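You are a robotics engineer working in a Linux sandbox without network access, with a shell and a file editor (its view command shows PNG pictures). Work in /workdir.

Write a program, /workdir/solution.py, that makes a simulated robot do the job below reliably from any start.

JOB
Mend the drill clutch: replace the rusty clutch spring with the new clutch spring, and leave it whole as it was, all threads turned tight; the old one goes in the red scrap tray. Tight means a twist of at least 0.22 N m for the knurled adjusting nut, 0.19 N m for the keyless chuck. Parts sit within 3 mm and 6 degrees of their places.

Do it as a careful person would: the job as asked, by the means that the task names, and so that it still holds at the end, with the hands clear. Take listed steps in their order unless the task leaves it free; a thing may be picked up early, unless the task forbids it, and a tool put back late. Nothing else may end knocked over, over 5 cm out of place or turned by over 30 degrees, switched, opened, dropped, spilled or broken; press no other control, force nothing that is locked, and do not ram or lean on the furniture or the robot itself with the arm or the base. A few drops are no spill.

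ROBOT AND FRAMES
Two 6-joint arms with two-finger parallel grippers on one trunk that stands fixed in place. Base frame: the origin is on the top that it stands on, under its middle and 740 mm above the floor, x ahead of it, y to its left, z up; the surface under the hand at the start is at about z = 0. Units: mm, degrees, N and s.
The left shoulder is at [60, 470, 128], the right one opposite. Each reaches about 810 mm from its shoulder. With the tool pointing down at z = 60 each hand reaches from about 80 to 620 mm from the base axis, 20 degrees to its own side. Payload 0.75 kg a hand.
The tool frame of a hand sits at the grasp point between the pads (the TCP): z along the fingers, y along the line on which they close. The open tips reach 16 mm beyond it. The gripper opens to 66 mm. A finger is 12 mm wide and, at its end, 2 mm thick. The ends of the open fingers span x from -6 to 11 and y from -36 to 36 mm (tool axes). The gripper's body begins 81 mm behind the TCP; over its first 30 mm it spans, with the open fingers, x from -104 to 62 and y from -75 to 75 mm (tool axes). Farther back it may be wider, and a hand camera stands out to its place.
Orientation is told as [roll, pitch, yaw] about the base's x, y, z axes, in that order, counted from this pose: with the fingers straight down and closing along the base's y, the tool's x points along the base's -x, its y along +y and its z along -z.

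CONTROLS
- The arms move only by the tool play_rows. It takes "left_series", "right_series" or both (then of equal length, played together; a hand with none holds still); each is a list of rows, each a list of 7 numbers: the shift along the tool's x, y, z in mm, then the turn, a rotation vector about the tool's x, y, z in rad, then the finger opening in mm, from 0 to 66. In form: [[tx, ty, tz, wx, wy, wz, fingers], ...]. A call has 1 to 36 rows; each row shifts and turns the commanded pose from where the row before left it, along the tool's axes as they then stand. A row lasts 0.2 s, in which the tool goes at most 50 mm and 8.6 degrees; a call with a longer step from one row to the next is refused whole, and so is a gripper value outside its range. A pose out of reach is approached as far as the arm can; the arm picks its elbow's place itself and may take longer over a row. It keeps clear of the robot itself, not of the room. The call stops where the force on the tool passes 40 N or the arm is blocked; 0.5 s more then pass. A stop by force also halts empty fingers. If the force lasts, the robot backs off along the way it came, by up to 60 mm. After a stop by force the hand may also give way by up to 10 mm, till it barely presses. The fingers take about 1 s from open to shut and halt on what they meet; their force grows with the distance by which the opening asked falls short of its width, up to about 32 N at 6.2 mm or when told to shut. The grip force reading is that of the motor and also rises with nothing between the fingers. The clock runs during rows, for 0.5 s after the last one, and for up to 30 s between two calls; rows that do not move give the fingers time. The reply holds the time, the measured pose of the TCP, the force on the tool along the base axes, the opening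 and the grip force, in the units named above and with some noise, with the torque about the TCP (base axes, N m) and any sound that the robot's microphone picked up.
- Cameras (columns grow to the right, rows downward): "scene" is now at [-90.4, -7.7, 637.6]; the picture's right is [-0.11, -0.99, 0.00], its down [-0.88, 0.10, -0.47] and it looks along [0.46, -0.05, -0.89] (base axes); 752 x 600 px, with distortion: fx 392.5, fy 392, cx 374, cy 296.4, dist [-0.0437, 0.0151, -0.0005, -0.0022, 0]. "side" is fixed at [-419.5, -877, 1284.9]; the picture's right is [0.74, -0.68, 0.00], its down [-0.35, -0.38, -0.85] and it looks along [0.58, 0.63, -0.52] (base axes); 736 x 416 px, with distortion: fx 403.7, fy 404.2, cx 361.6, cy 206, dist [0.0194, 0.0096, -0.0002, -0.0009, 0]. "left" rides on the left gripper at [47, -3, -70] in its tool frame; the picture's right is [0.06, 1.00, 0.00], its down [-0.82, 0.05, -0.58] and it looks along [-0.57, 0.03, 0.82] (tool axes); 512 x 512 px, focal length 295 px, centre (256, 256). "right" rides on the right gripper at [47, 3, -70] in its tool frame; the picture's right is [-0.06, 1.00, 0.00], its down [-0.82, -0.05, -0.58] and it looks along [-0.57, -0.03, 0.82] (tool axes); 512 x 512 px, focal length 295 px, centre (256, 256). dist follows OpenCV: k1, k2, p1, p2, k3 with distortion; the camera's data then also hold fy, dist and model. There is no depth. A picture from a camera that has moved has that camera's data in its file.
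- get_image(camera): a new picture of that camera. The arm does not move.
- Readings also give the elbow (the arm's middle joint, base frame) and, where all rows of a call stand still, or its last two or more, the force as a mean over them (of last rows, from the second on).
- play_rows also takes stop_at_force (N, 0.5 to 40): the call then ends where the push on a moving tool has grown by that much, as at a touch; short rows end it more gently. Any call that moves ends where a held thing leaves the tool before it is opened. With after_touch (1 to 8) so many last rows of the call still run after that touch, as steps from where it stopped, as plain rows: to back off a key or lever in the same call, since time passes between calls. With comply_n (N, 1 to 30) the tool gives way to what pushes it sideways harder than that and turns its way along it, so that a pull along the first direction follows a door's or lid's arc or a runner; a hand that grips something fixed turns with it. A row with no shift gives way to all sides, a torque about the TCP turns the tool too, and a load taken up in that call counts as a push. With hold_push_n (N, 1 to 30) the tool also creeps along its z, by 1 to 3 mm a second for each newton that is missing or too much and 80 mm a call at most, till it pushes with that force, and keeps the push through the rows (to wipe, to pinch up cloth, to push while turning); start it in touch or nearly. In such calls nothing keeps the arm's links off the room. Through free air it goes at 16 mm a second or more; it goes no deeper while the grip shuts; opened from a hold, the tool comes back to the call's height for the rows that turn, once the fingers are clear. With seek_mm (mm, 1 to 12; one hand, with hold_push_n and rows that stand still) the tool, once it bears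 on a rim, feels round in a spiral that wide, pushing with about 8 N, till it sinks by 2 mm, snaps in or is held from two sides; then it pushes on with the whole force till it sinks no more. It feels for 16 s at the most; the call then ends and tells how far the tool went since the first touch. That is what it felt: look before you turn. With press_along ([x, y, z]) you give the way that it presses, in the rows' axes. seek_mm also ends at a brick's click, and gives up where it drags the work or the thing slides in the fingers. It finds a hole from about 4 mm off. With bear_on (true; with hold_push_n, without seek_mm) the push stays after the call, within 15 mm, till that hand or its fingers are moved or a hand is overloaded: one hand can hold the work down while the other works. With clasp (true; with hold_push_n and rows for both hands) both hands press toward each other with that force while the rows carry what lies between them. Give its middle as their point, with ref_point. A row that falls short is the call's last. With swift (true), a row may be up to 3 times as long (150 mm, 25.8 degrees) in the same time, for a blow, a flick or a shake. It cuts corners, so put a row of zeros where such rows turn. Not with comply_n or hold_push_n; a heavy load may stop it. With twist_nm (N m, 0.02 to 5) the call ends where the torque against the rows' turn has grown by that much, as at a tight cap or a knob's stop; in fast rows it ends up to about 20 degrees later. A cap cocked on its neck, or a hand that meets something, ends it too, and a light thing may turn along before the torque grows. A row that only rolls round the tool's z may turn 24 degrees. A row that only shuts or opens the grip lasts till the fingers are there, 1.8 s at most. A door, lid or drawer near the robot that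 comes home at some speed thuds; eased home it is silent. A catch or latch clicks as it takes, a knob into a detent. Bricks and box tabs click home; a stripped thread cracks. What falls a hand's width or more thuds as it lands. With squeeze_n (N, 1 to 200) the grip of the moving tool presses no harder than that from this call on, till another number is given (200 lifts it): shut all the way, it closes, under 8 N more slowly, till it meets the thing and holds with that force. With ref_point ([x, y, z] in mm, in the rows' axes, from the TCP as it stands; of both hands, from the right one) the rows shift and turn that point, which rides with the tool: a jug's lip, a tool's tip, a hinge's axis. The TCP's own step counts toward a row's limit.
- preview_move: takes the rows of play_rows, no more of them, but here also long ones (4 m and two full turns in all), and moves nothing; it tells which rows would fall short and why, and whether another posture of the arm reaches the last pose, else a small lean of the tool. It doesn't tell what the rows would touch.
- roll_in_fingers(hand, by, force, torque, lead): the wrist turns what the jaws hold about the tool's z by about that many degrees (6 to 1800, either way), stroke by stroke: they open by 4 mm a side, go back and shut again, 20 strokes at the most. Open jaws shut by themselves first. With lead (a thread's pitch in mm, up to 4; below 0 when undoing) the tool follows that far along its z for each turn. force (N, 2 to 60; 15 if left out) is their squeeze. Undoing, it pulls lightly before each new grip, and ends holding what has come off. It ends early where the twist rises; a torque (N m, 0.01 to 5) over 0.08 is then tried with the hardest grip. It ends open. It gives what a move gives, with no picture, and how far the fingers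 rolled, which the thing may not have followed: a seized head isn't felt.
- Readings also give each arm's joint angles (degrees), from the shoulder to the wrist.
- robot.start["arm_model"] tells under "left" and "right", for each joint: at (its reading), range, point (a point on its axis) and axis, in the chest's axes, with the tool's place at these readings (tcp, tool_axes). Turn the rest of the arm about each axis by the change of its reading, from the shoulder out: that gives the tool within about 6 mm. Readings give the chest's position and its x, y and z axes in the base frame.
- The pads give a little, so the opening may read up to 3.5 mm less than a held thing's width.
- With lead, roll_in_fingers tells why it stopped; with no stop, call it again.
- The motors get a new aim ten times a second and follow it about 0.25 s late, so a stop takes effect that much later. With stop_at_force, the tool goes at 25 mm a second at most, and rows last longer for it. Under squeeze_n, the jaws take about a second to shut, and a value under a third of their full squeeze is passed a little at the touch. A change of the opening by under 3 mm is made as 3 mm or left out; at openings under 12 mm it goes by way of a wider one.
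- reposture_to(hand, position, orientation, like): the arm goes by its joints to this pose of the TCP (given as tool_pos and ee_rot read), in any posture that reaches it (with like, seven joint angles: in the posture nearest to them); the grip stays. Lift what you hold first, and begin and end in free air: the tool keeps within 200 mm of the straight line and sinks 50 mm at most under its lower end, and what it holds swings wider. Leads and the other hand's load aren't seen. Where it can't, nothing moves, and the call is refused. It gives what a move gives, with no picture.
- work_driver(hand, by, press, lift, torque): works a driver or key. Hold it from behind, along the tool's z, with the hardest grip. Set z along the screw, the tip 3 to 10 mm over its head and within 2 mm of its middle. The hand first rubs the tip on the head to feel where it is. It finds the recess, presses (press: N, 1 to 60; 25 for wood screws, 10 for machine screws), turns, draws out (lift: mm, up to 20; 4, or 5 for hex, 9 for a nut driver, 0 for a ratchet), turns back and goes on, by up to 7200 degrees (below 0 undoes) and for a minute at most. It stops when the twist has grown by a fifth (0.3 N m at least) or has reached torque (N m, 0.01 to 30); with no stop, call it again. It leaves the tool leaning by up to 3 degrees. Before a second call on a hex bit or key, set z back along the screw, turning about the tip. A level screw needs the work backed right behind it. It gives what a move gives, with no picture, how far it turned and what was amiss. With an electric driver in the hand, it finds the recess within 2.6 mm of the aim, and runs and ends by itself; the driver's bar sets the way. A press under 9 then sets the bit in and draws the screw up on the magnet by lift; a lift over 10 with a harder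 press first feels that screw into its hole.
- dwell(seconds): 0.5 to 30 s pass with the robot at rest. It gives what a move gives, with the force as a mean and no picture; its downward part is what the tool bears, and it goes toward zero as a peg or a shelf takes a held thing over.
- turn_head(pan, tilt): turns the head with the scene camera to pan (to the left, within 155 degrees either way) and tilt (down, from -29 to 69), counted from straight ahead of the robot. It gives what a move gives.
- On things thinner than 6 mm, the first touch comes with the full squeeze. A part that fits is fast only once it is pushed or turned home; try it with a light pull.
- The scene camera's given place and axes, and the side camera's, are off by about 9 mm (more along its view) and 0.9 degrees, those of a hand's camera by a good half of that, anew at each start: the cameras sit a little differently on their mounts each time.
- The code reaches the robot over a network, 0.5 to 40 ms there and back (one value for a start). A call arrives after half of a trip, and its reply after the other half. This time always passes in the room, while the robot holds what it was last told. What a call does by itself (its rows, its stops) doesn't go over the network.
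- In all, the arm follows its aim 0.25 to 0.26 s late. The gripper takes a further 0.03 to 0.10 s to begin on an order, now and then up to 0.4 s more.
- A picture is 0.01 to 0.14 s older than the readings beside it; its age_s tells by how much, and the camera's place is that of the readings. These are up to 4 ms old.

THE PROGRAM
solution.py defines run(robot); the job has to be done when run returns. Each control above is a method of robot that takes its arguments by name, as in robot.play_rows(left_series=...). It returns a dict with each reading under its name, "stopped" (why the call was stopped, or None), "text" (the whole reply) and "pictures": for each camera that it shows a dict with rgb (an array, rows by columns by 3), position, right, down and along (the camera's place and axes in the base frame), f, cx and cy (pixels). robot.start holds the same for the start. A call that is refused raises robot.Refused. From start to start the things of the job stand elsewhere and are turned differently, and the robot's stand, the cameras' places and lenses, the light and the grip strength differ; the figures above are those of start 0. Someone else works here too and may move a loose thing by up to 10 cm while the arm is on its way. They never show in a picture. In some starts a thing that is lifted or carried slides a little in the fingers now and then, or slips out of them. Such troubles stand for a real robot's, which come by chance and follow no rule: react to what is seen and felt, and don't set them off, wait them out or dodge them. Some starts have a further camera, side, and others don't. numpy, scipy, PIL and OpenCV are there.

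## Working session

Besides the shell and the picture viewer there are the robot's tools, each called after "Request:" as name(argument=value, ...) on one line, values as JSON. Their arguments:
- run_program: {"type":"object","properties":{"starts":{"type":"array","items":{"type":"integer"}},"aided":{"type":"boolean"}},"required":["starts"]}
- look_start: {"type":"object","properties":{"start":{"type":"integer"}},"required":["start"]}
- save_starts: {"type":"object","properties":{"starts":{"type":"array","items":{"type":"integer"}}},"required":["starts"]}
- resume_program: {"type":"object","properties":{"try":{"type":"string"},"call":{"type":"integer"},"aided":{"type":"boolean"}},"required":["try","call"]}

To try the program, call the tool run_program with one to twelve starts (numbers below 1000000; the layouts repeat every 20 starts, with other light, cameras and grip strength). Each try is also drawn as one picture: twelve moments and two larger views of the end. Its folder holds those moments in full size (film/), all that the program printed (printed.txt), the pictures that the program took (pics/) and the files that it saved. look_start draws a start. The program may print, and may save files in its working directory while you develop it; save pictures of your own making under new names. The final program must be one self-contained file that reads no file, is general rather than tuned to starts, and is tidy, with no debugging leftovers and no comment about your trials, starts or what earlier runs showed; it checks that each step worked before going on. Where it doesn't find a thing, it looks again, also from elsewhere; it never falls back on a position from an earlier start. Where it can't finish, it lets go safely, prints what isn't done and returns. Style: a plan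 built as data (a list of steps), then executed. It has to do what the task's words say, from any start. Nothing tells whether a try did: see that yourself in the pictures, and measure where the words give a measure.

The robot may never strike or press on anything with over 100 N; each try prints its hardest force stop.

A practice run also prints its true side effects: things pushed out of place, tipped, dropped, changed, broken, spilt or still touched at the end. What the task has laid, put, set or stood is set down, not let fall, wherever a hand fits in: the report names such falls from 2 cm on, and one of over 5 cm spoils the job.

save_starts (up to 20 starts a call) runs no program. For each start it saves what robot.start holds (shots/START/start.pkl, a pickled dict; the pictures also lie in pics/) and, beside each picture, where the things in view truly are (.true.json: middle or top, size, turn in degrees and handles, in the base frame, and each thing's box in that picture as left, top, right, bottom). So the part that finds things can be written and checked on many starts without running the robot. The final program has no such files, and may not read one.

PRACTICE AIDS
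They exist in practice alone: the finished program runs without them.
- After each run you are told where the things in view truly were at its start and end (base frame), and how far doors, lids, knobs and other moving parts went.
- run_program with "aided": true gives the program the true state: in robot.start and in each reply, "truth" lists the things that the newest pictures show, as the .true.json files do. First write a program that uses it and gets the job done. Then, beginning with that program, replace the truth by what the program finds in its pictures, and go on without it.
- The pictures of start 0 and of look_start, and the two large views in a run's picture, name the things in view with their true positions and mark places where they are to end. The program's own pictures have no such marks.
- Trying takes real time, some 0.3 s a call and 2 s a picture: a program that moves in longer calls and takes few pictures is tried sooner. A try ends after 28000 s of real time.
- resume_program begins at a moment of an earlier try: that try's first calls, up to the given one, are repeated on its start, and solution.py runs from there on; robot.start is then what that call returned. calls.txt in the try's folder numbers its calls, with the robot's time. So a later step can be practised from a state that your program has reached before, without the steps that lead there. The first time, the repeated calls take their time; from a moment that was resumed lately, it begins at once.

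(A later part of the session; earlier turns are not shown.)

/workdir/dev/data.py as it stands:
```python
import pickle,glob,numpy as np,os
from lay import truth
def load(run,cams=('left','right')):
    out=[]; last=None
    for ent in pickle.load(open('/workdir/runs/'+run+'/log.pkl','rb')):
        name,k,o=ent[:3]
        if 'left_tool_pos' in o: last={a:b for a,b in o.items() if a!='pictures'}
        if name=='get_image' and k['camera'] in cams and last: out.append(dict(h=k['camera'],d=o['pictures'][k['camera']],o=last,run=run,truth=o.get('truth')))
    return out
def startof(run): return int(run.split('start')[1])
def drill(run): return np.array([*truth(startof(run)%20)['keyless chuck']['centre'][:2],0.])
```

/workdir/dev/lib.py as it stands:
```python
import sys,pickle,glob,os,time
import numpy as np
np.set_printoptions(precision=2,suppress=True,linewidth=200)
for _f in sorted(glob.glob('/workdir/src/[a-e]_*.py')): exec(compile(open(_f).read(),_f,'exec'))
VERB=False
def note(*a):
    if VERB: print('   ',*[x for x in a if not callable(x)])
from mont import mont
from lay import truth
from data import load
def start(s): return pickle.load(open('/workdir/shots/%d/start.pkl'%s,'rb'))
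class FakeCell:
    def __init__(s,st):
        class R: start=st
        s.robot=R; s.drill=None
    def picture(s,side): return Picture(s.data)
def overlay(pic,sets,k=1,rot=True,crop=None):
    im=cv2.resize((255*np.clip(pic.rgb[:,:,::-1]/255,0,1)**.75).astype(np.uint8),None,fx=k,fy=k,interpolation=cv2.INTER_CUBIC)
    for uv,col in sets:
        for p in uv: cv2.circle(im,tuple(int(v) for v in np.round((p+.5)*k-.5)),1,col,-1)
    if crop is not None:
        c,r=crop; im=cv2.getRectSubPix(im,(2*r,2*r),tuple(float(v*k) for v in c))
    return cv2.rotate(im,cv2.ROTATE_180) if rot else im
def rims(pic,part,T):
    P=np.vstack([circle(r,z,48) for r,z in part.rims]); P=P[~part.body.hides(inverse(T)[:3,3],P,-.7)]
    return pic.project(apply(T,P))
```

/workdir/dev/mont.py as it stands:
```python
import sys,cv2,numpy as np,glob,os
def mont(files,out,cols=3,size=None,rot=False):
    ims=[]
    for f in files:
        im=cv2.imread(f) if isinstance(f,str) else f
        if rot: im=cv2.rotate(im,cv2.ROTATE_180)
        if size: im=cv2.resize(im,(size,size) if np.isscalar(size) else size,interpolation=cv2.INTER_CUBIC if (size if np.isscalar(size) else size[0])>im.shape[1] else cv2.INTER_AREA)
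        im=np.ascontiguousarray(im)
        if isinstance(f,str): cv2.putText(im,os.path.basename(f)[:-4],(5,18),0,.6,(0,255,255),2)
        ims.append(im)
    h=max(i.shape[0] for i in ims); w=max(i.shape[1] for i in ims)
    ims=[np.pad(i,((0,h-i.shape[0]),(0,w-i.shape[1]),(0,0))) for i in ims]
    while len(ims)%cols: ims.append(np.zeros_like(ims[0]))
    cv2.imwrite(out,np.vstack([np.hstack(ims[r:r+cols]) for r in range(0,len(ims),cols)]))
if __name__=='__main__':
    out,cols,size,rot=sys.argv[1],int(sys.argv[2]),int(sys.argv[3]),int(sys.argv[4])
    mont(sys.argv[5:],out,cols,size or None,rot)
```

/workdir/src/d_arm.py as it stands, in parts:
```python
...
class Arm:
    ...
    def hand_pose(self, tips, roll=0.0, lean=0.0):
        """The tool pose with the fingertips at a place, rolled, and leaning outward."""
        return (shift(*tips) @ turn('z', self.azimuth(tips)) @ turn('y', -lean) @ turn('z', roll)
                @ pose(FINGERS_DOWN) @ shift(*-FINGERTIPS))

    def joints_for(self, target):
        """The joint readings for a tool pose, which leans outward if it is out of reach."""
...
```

View /workdir/pics/a.png

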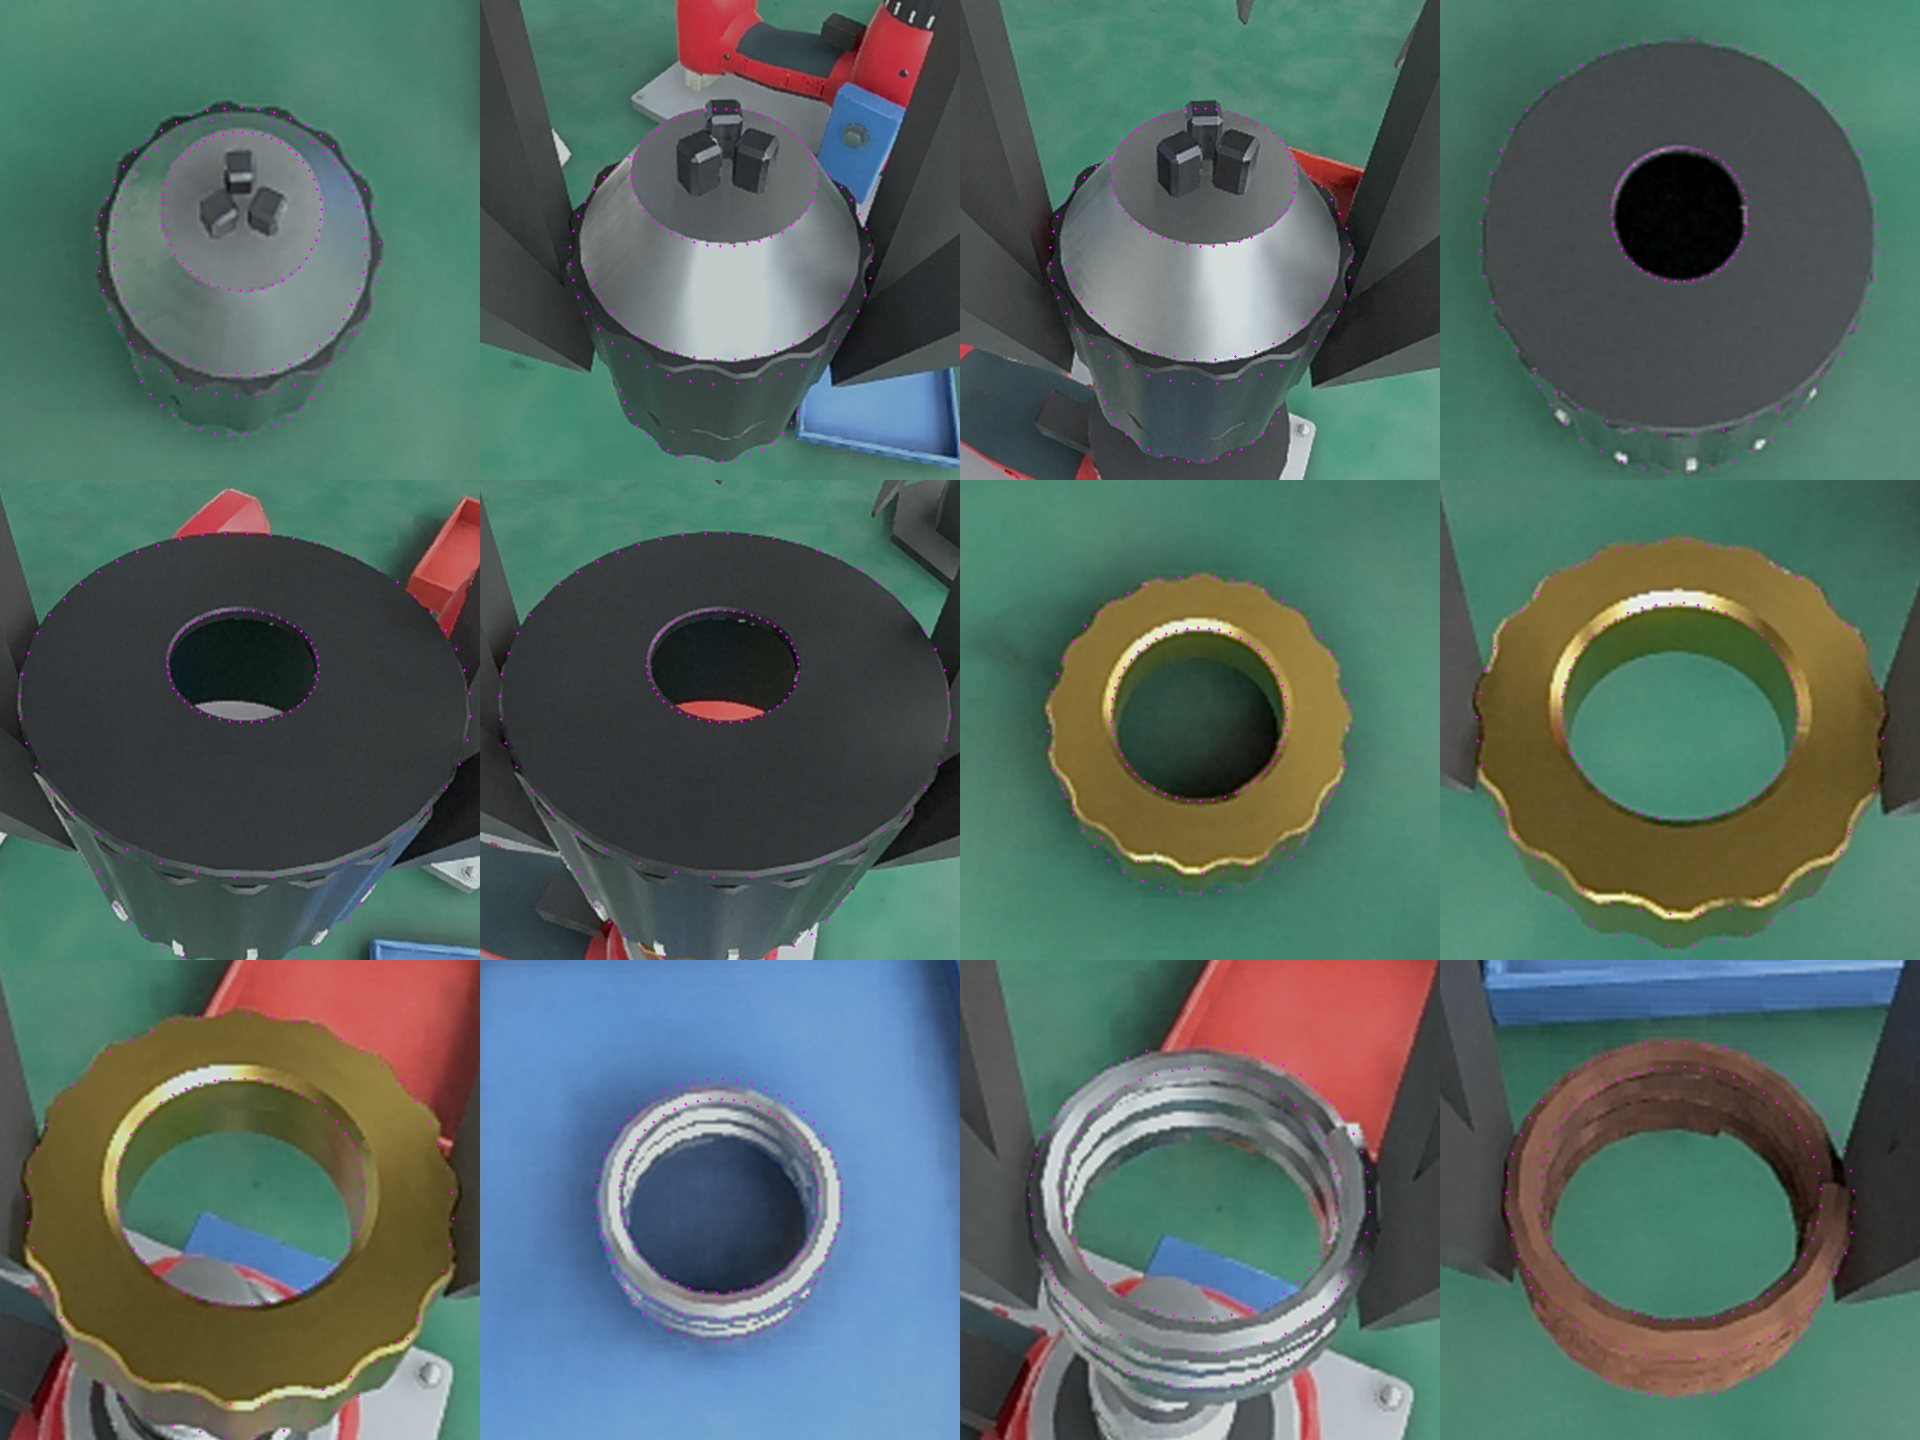

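```bash
cd /workdir/dev; df -h /workdir | tail -1; python3 - <<'E'
from lib import *
st=start(0); print(st['arm_model']['left']); print(list(st)); 
a=Arm(FakeCell(st),'left'); print(a.hand_length,a.shoulder,a.axes)
for r,z,lean in((168,8,0),(200,8,0),(230,3,0),(230,8,20),(168,200,0),(168,100,0),(230,200,0),(250,285,0),(519,249,0),(611,194,21)):
    print(r,z,lean,a.joints_for(a.hand_pose(np.array([60,470-r,z]),0,lean)))
E
tail -n 30 ../runs/017_start0/printed.txt | cut -c1-260; ls ../runs/019_start1/pics | head -8; ls ../runs/019_start1/film
```

```text
/dev/vda        252G  2.4G   79G   3% /
{'at': [-0.04, -19.12, 0.0, 90.99, -0.09, 108.85, -0.17], 'range': [[-175.0, 175.0], [-104.0, 70.0], [0.0, 0.0], [2.0, 178.0], [-175.0, 175.0], [-105.0, 126.0], [-175.0, 175.0]], 'point': [[60.0, 470.0, -48.0], [60.0, 470.0, 0.0], [60.0, 470.0, 0.0], [18.0, 470.0, 303.0], [208.1, 470.1, 365.2], [303.1, 470.2, 396.4], [301.8, 470.3, 291.6]], 'axis': [[0.0, 0.0, -1.0], [-0.0007, 1.0, 0.0], [0.0, 0.0, 0.0], [-0.0007, 1.0, 0.0], [-0.9503, -0.0007, -0.3112], [-0.0012, 1.0, 0.0014], [0.0124, -0.0014, 0.9999]], 'slides': [False, False, False, False, False, False, False], 'tcp': [300.7, 470.5, 196.6], 'tool_axes': [[-0.9999, 0.001, 0.0116], [0.001, 1.0, 0.0014], [-0.0116, 0.0014, -0.9999]]}
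['stopped', 'text', 'clock', 'left_tool_pos', 'left_ee_rot', 'left_force', 'left_torque', 'left_width', 'left_grip_force', 'left_joint angles', 'left_elbow', 'right_tool_pos', 'right_ee_rot', 'right_force', 'right_torque', 'right_width', 'right_grip_force', 'right_joint angles', 'right_elbow', 'chest position', 'chest axes', 'head pan, tilt', 'pictures', 'arm_model']
199.814639103345 [ 60.  470.1 128.1] [[ 0.    0.   -1.  ]
 [-0.    1.    0.  ]
 [-0.    1.    0.  ]
 [-0.95 -0.   -0.31]
 [-0.    1.    0.  ]
 [ 0.01 -0.    1.  ]]
168 8 0 [ 90.02 -20.6  154.    -0.    46.66  -0.03]
200 8 0 [ 90.01 -13.89 148.29  -0.    45.66  -0.03]
230 3 0 [ 90.01  -7.4  143.05  -0.    44.41  -0.04]
230 8 20 [ 90.02 -20.32 157.3   -0.01  23.07  -0.02]
168 200 0 [ 90.02 -36.71 124.51  -0.    92.26  -0.03]
168 100 0 [ 90.02 -33.58 142.09  -0.    71.54  -0.03]
230 200 0 [ 90.01 -24.39 116.34  -0.    88.11  -0.03]
250 285 0 [ 90.01 -19.05  95.63  -0.   103.47  -0.03]
519 249 0 [ 90.01  35.29  30.14  -0.   108.13  -0.04]
611 194 21 [90.01 42.46 30.84 -0.01 85.76 -0.04]
1  go [232.    2.  223.8] [  0.   0. 130.] t 481.8 l p [229.8, 2.4, 218.4] r [-0.1, -0.6, 129.9] F [-5.1, 14.5, -6.3] T [-0.28, -0.22, 0.03] w 40.7 32.1 q [70.0, 31.3, 0.0, 46.3, 0.1, 103.0, -160.1] None []
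2  go [232.8   1.4 223.8] [  0.   0. 130.] t 482.5 l p [229.8, 2.3, 218.4] r [-0.2, -0.8, 129.9] F [-5.9, 16.3, -6.6] T [-0.2, -0.18, 0.0] w 40.7 31.9 q [70.0, 31.5, 0.0, 45.9, 0.1, 103.4, -160.1] None []
   truth {'name': 'keyless chuck', 'centre': [226.0, 3.0, 215.0], 'size': [42.0, 42.0, 63.0], 'yaw': 137.0, 'tilt': 2, 'foot_top_z': [182.0, 247.0]}
4  go [233.6   0.8 223.8] [  0.   0. 130.] t 483.3 l p [230.2, 1.7, 218.4] r [-0.2, -0.9, 129.9] F [-6.6, 16.4, -7.4] T [-0.21, -0.14, 0.04] w 40.7 32.3 q [70.0, 31.8, 0.0, 45.4, 0.1, 103.7, -160.1] None []
   truth {'name': 'keyless chuck', 'centre': [227.0, 3.0, 215.0], 'size': [42.0, 42.0, 63.0], 'yaw': 137.0, 'tilt': 2, 'foot_top_z': [182.0, 247.0]}
6  go [2.344e+02 2.000e-01 2.238e+02] [  0.   0. 130.] t 484.0 l p [232.9, 1.0, 216.0] r [-0.3, -1.2, 130.1] F [-6.8, 17.0, -9.7] T [-0.22, -0.13, 0.01] w 40.7 32.2 q [69.7, 32.5, 0.0, 44.6, 0.1, 104.1, -160.2] None []
   truth {'name': 'keyless chuck', 'centre': [230.0, 2.0, 212.0], 'size': [42.0, 42.0, 63.0], 'yaw': 137.0, 'tilt': 4, 'foot_top_z': [179.0, 246.0]}
8  go [235.2  -0.4 223.8] [  0.   0. 130.] t 484.8 l p [232.9, 0.8, 215.8] r [-0.3, -1.3, 130.0] F [-8.1, 19.0, -9.3] T [-0.21, -0.12, 0.01] w 40.7 31.9 q [69.7, 32.8, 0.0, 44.1, 0.1, 104.4, -160.3] None []
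   truth {'name': 'keyless chuck', 'centre': [230.0, 2.0, 212.0], 'size': [42.0, 42.0, 63.0], 'yaw': 137.0, 'tilt': 4, 'foot_top_z': [179.0, 245.0]}
10  go [236.   -1.  223.8] [  0.   0. 130.] t 485.5 l p [233.0, 0.6, 215.5] r [-0.4, -1.7, 130.0] F [-7.3, 20.7, -9.4] T [-0.11, -0.06, 0.01] w 40.7 31.3 q [69.7, 33.2, 0.0, 43.5, 0.2, 104.9, -160.3] None []
   truth {'name': 'keyless chuck', 'centre': [230.0, 1.0, 212.0], 'size': [42.0, 42.0, 63.0], 'yaw': 137.0, 'tilt': 4, 'foot_top_z': [179.0, 245.0]}
12  go [236.8  -1.6 223.8] [  0.   0. 130.] t 486.3 l p [233.0, 0.5, 215.4] r [-0.4, -1.8, 129.9] F [-9.0, 21.0, -8.3] T [-0.07, -0.07, 0.03] w 40.7 31.5 q [69.7, 33.4, 0.0, 43.2, 0.2, 105.2, -160.4] None []
   truth {'name': 'keyless chuck', 'centre': [230.0, 1.0, 212.0], 'size': [42.0, 42.0, 63.0], 'yaw': 137.0, 'tilt': 3, 'foot_top_z': [179.0, 245.0]}
14  go [237.6  -2.2 223.8] [  0.   0. 130.] t 487.0 l p [233.3, -0.2, 215.5] r [-0.5, -1.9, 129.9] F [-8.2, 23.9, -8.6] T [-0.05, -0.04, 0.04] w 40.7 31.8 q [69.7, 33.9, 0.0, 42.4, 0.2, 105.6, -160.5] None []
   truth {'name': 'keyless chuck', 'centre': [230.0, 1.0, 212.0], 'size': [42.0, 42.0, 63.0], 'yaw': 137.0, 'tilt': 2, 'foot_top_z': [179.0, 244.0]}
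16  go [238.4  -2.8 223.8] [  0.   0. 130.] t 487.8 l p [233.4, -0.8, 214.8] r [-0.6, -2.2, 129.7] F [-10.5, 24.9, -10.4] T [-0.06, -0.34, 0.03] w 40.7 32.0 q [69.7, 34.3, 0.0, 41.8, 0.1, 106.1, -160.6] None []
   truth {'name': 'keyless chuck', 'centre': [230.0, 0.0, 211.0], 'size': [42.0, 42.0, 63.0], 'yaw': 137.0, 'tilt': 0, 'foot_top_z': [179.0, 242.0]}
18  go [239.2  -3.4 223.8] [  0.   0. 130.] t 488.5 l p [233.4, -0.8, 214.8] r [-0.6, -2.2, 129.7] F [-11.0, 24.6, -9.3] T [-0.07, -0.3, 0.01] w 40.7 31.7 q [69.7, 34.3, 0.0, 41.8, 0.1, 106.1, -160.6] None []
   truth {'name': 'keyless chuck', 'centre': [230.0, 0.0, 211.0], 'size': [42.0, 42.0, 63.0], 'yaw': 137.0, 'tilt': 0, 'foot_top_z': [179.0, 242.0]}
20  go [240.   -4.  223.8] [  0.   0. 130.] t 489.3 l p [233.4, -0.9, 214.8] r [-0.7, -2.4, 129.7] F [-12.6, 27.9, -10.2] T [-0.23, -0.18, 0.06] w 40.7 31.7 q [69.7, 34.6, 0.0, 41.2, 0.2, 106.6, -160.6] None []
   truth {'name': 'keyless chuck', 'centre': [230.0, 0.0, 211.0], 'size': [42.0, 42.0, 63.0], 'yaw': 137.0, 'tilt': 0, 'foot_top_z': [179.0, 242.0]}
000_left.json
000_left.png
000_right.json
000_right.png
000_scene.json
000_scene.png
000_side.json
000_side.png
00_0s.png
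01_11s.png
02_30s.png
03_42s.png
04_53s.png
05_70s.png
06_81s.png
07_98s.png
08_111s.png
09_124s.png
10_146s.png
11_159s.png
```

```bash
cd /workdir; for r in 011 012 013 014; do echo == $r; grep -E "spin|snap|pop" runs/${r}_start0/printed.txt | tail -n 14 | sed -E "s/ r \[[^]]*\]//; s/ q \[([^]]*, )([-0-9.]+)\]/ q6 \2/" | cut -c1-210; done;  echo == 15; tail -n 12 runs/015_start0/printed.txt | sed -E "s/ r \[[^]]*\]//; s/ q \[([^]]*, )([-0-9.]+)\]/ q6 \2/" | cut -c1-230; echo == 18;  tail -n 14 runs/018_start0/printed.txt | sed -E "s/ r \[[^]]*\]//; s/ q \[([^]]*, )([-0-9.]+)\]/ q6 \2/" | cut -c1-230
```

```text
== 011
1 spin 40 t 344.5 l p [228.9, 1.8, 186.1] F [-2.7, 7.1, -2.6] T [0.02, -0.02, 0.03] w 39.1 31.8 q6 -39.4 None []
3 spin 40 t 345.5 l p [230.7, 1.1, 187.4] F [-2.7, 10.0, -5.4] T [-0.02, 0.13, 0.05] w 39.1 31.9 q6 -79.1 None []
5 spin 40 t 346.4 l p [230.5, 1.9, 186.9] F [0.4, 0.5, 4.3] T [0.12, 0.01, 0.07] w 39.1 31.5 q6 -119.2 None []
7 spin 40 t 347.4 l p [231.0, 2.3, 186.7] F [-2.1, 8.9, 0.2] T [-0.13, 0.01, 0.04] w 39.1 31.9 q6 -159.2 None []
11 spin -320 t 352.7 l p [229.4, 0.2, 186.3] F [-0.5, 3.4, -0.5] T [-0.11, 0.05, -0.02] w 58.2 0.2 q6 159.8 None []
14 spin 160 t 356.3 l p [231.4, 2.0, 185.7] F [-0.2, 5.5, 1.6] T [-0.03, 0.08, 0.03] w 39.1 31.4 q6 0.9 None []
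16 spin 160 t 358.4 l p [232.4, 1.0, 185.1] F [-0.8, 3.5, 0.0] T [0.3, 0.08, 0.03] w 39.1 32.1 q6 -159.3 None []
20 spin -320 t 363.5 l p [229.1, 0.8, 182.8] F [-4.3, 10.4, -5.5] T [-0.26, -0.08, -0.01] w 58.2 0.1 q6 159.9 None []
23 spin 160 t 367.3 l p [231.6, 1.6, 182.1] F [-0.1, 0.9, -0.3] T [0.18, -0.02, 0.07] w 38.6 31.1 q6 0.5 None []
25 spin 160 t 369.5 l p [232.0, 1.2, 181.6] F [3.5, -6.9, 5.9] T [0.48, -0.02, 0.02] w 38.6 32.1 q6 -159.2 None []
== 012
12 spin -320 t 394.7 l p [229.8, 0.2, 175.5] F [1.4, -4.0, 1.0] T [0.04, -0.07, 0.01] w 58.4 0.0 q6 159.7 None []
14 spin 320 t 400.0 l p [232.1, 1.1, 174.9] F [5.3, -10.8, 4.5] T [0.52, -0.08, 0.01] w 38.4 31.4 q6 -159.2 None []
17 spin -320 t 405.5 l p [229.8, 0.2, 174.2] F [1.8, -6.4, 1.2] T [0.15, -0.05, 0.03] w 58.4 0.1 q6 159.7 None []
19 spin 320 t 410.4 l p [232.1, 0.9, 173.1] F [5.0, -11.3, 5.6] T [0.52, -0.09, 0.04] w 38.4 31.5 q6 -159.2 None []
22 spin -320 t 415.9 l p [229.8, 0.4, 173.3] F [3.9, -8.7, 4.2] T [0.3, 0.02, 0.04] w 58.4 0.0 q6 159.6 None []
24 spin 20 t 418.5 l p [231.2, 0.3, 173.0] F [-1.7, 4.9, -1.4] T [-0.26, -0.03, 0.06] w 38.6 31.6 q6 140.8 None []
26 spin 20 t 419.4 l p [231.0, 0.5, 173.2] F [4.4, -11.4, 6.5] T [0.3, 0.06, 0.06] w 38.6 31.8 q6 120.6 None []
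28 spin 20 t 420.4 l p [230.7, 0.7, 173.2] F [3.8, -9.8, 5.9] T [0.2, 0.16, 0.03] w 38.4 31.2 q6 100.6 None []
30 spin 20 t 421.3 l p [230.4, 1.0, 173.0] F [4.3, -8.7, 7.1] T [0.1, 0.13, 0.08] w 38.4 31.4 q6 80.9 None []
32 spin 20 t 422.3 l p [230.3, 1.4, 172.9] F [1.2, -3.2, 6.8] T [-0.03, 0.08, 0.06] w 38.6 31.7 q6 61.0 None []
34 spin 20 t 423.2 l p [230.5, 2.1, 173.0] F [-0.6, 4.2, 0.4] T [0.05, -0.16, 0.03] w 38.6 31.5 q6 40.6 None []
36 spin 20 t 424.2 l p [230.9, 2.5, 172.8] F [3.6, -9.2, 8.8] T [0.47, -0.04, 0.06] w 38.6 31.9 q6 20.5 None []
38 spin 20 t 425.1 l p [231.3, 2.7, 172.7] F [-3.9, 11.8, -0.5] T [-0.14, -0.26, 0.09] w 38.6 32.0 q6 1.2 None []
40 spin 20 t 426.1 l p [231.4, 2.2, 172.7] F [1.0, -1.7, 1.7] T [0.31, -0.03, 0.55] w 38.6 31.0 q6 -16.2 None []
== 013
1 spin 3 t 426.9 l p [231.6, 1.9, 172.8] F [0.7, -1.2, 1.2] T [0.25, -0.11, 0.66] w 38.6 32.2 q6 -18.9 None []
2 spin 3 t 427.6 l p [231.7, 2.3, 172.8] F [-4.1, 11.8, 0.0] T [-0.17, -0.19, 0.59] w 38.9 32.5 q6 -22.1 None []
4 spin 3 t 428.3 l p [231.9, 3.2, 172.7] F [-3.3, 8.3, -1.3] T [-0.17, -0.18, 0.63] w 39.1 32.5 q6 -25.1 None []
5 spin 3 t 429.1 l p [232.1, 3.9, 172.6] F [1.9, -3.5, 9.2] T [-0.02, -0.03, 0.61] w 38.9 31.6 q6 -27.6 None []
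7 spin 3 t 429.8 l p [232.8, 5.0, 172.8] F [-3.3, 11.0, -1.1] T [-0.17, -0.31, 0.47] w 38.4 30.8 q6 -31.9 None []
8 spin 3 t 430.6 l p [233.1, 5.5, 172.8] F [0.4, -2.0, 9.4] T [0.35, 0.12, 0.57] w 38.4 31.1 q6 -34.3 None []
10 spin 3 t 431.5 l p [233.3, 6.1, 172.8] F [-3.1, 9.5, 1.9] T [0.14, -0.01, 0.57] w 38.4 31.0 q6 -37.1 None []
11 spin 3 t 432.3 l p [233.8, 6.9, 172.8] F [-2.4, 9.9, 4.6] T [-0.11, -0.21, 0.71] w 38.4 30.0 q6 -39.5 None []
13 spin 3 t 433.1 l p [233.6, 5.3, 172.9] F [1.7, -2.4, 6.6] T [0.44, 0.11, 0.3] w 38.4 31.6 q6 -44.9 None []
14 spin 3 t 433.8 l p [233.6, 5.0, 172.9] F [-4.7, 14.0, -0.7] T [0.05, -0.19, 0.47] w 38.4 31.3 q6 -46.9 None []
16 spin 3 t 434.6 l p [234.2, 5.6, 172.9] F [1.4, -0.9, 6.3] T [0.31, 0.19, 0.35] w 38.0 29.7 q6 -50.4 None []
17 spin 3 t 435.3 l p [235.1, 6.1, 172.9] F [-1.8, 9.8, -0.3] T [-0.08, -0.1, 0.33] w 37.7 29.0 q6 -54.0 None []
19 spin 3 t 436.0 l p [235.6, 6.5, 172.9] F [-2.9, 14.6, 0.2] T [-0.07, -0.13, 0.4] w 37.5 28.1 q6 -56.1 None []
20 spin 3 t 436.8 l p [236.2, 7.1, 172.9] F [-5.3, 19.0, -0.8] T [-0.13, -0.04, 0.46] w 37.5 28.2 q6 -58.5 None []
== 014
== 15
33  go [231.   1. 161.] [  0.   0. -76.] t 451.9 l p [231.2, 2.5, 153.5] F [5.3, -11.1, 10.4] T [0.2, 0.06, 0.03] w 51.5 32.5 q6 -6.0 None []
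   truth {'name': 'clutch collar', 'centre': [230.0, -1.0, 155.0], 'size': [53.0, 53.0, 39.0], 'yaw': -91.0, 'tilt': 1, 'foot_top_z': [135.0, 175.0]}
35  go [231.   1. 156.] [  0.   0. -76.] t 452.9 l p [231.2, 2.5, 153.4] F [1.8, -6.0, 12.7] T [0.25, 0.11, 0.0] w 51.5 32.0 q6 -6.0 None []
   truth {'name': 'clutch collar', 'centre': [230.0, -1.0, 155.0], 'size': [53.0, 53.0, 39.0], 'yaw': -91.0, 'tilt': 0, 'foot_top_z': [135.0, 175.0]}
37  go [231.   1. 151.] [  0.   0. -76.] t 453.9 l p [231.1, 2.6, 153.3] F [3.1, -7.1, 16.7] T [0.37, 0.13, 0.01] w 51.5 31.1 q6 -6.0 None []
   truth {'name': 'clutch collar', 'centre': [230.0, 0.0, 155.0], 'size': [53.0, 53.0, 39.0], 'yaw': -91.0, 'tilt': 0, 'foot_top_z': [135.0, 174.0]}
39  go [231.   1. 146.] [  0.   0. -76.] t 454.8 l p [231.1, 2.6, 153.2] F [2.1, -3.2, 19.0] T [0.36, 0.14, 0.05] w 51.5 31.8 q6 -6.0 None []
   truth {'name': 'clutch collar', 'centre': [230.0, 0.0, 155.0], 'size': [53.0, 53.0, 39.0], 'yaw': -91.0, 'tilt': 0, 'foot_top_z': [135.0, 174.0]}
41  go [231.   1. 141.] [  0.   0. -76.] t 455.8 l p [231.0, 2.6, 153.1] F [-0.8, 2.9, 21.8] T [0.34, 0.14, 0.0] w 51.5 32.1 q6 -6.0 None []
   truth {'name': 'clutch collar', 'centre': [230.0, -1.0, 155.0], 'size': [53.0, 53.0, 39.0], 'yaw': -91.0, 'tilt': 0, 'foot_top_z': [135.0, 174.0]}
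43  go [231.   1. 136.] [  0.   0. -76.] t 456.7 l p [231.3, 2.7, 151.5] F [-1.1, 1.8, 25.6] T [0.29, 0.11, 0.01] w 51.5 32.0 q6 -6.1 None ['heard: snap']
   truth {'name': 'clutch collar', 'centre': [230.0, 0.0, 154.0], 'size': [53.0, 53.0, 39.0], 'yaw': -91.0, 'tilt': 0, 'foot_top_z': [134.0, 173.0]}
== 18
32 spin 3 t 545.6 l p [231.9, 1.6, 203.5] F [6.5, -19.7, 11.8] T [0.37, 0.24, 0.36] w 40.9 32.1 q6 -29.4 None []
   truth {'name': 'keyless chuck', 'centre': [230.0, 0.0, 206.0], 'size': [42.0, 42.0, 63.0], 'yaw': 121.0, 'tilt': 0, 'foot_top_z': [174.0, 237.0]}
34 spin 3 t 546.4 l p [232.0, 1.9, 203.5] F [-6.0, 13.0, -4.4] T [-0.28, -0.11, 0.63] w 40.9 31.7 q6 -30.9 None []
35 spin 3 t 547.1 l p [232.0, 2.0, 203.5] F [0.2, -1.5, -0.2] T [0.13, -0.14, 0.64] w 41.2 31.8 q6 -34.1 None []
   truth {'name': 'keyless chuck', 'centre': [230.0, 0.0, 206.0], 'size': [42.0, 42.0, 63.0], 'yaw': 121.0, 'tilt': 0, 'foot_top_z': [174.0, 237.0]}
37 spin 3 t 547.9 l p [232.0, 1.8, 203.5] F [-1.8, -1.2, -0.6] T [0.01, -0.18, 0.55] w 41.2 31.9 q6 -37.6 None []
38 spin 3 t 548.8 l p [231.9, 1.4, 203.5] F [-1.0, -2.6, -0.9] T [-0.21, 0.05, 0.31] w 40.7 31.9 q6 -41.8 None []
   truth {'name': 'keyless chuck', 'centre': [230.0, 0.0, 206.0], 'size': [42.0, 42.0, 63.0], 'yaw': 121.0, 'tilt': 0, 'foot_top_z': [174.0, 237.0]}
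40 spin 3 t 549.5 l p [232.1, 1.8, 203.6] F [1.3, -7.0, -0.1] T [0.24, -0.18, 0.47] w 40.7 32.2 q6 -44.0 None []
41 spin 3 t 550.3 l p [232.1, 1.8, 203.5] F [2.4, -9.8, 5.6] T [-0.07, 0.03, 0.69] w 40.7 31.7 q6 -45.1 None []
   truth {'name': 'keyless chuck', 'centre': [230.0, 0.0, 206.0], 'size': [42.0, 42.0, 63.0], 'yaw': 121.0, 'tilt': 0, 'foot_top_z': [174.0, 237.0]}
43 grip 66 t 551.4 l p [232.1, 1.9, 203.4] F [2.9, -8.6, 3.0] T [0.01, 0.08, -0.02] w 65.8 0.0 q6 -49.9 None []
44  go [232.    1.  256.5] [  0.   0. 100.] t 552.3 l p [232.1, 2.2, 245.8] F [-6.0, 17.6, -9.4] T [-0.2, -0.04, 0.01] w 65.8 0.1 q6 -49.9 None []
   truth {'name': 'keyless chuck', 'centre': [230.0, 0.0, 206.0], 'size': [42.0, 42.0, 63.0], 'yaw': 121.0, 'tilt': 0, 'foot_top_z': [174.0, 237.0]}
```

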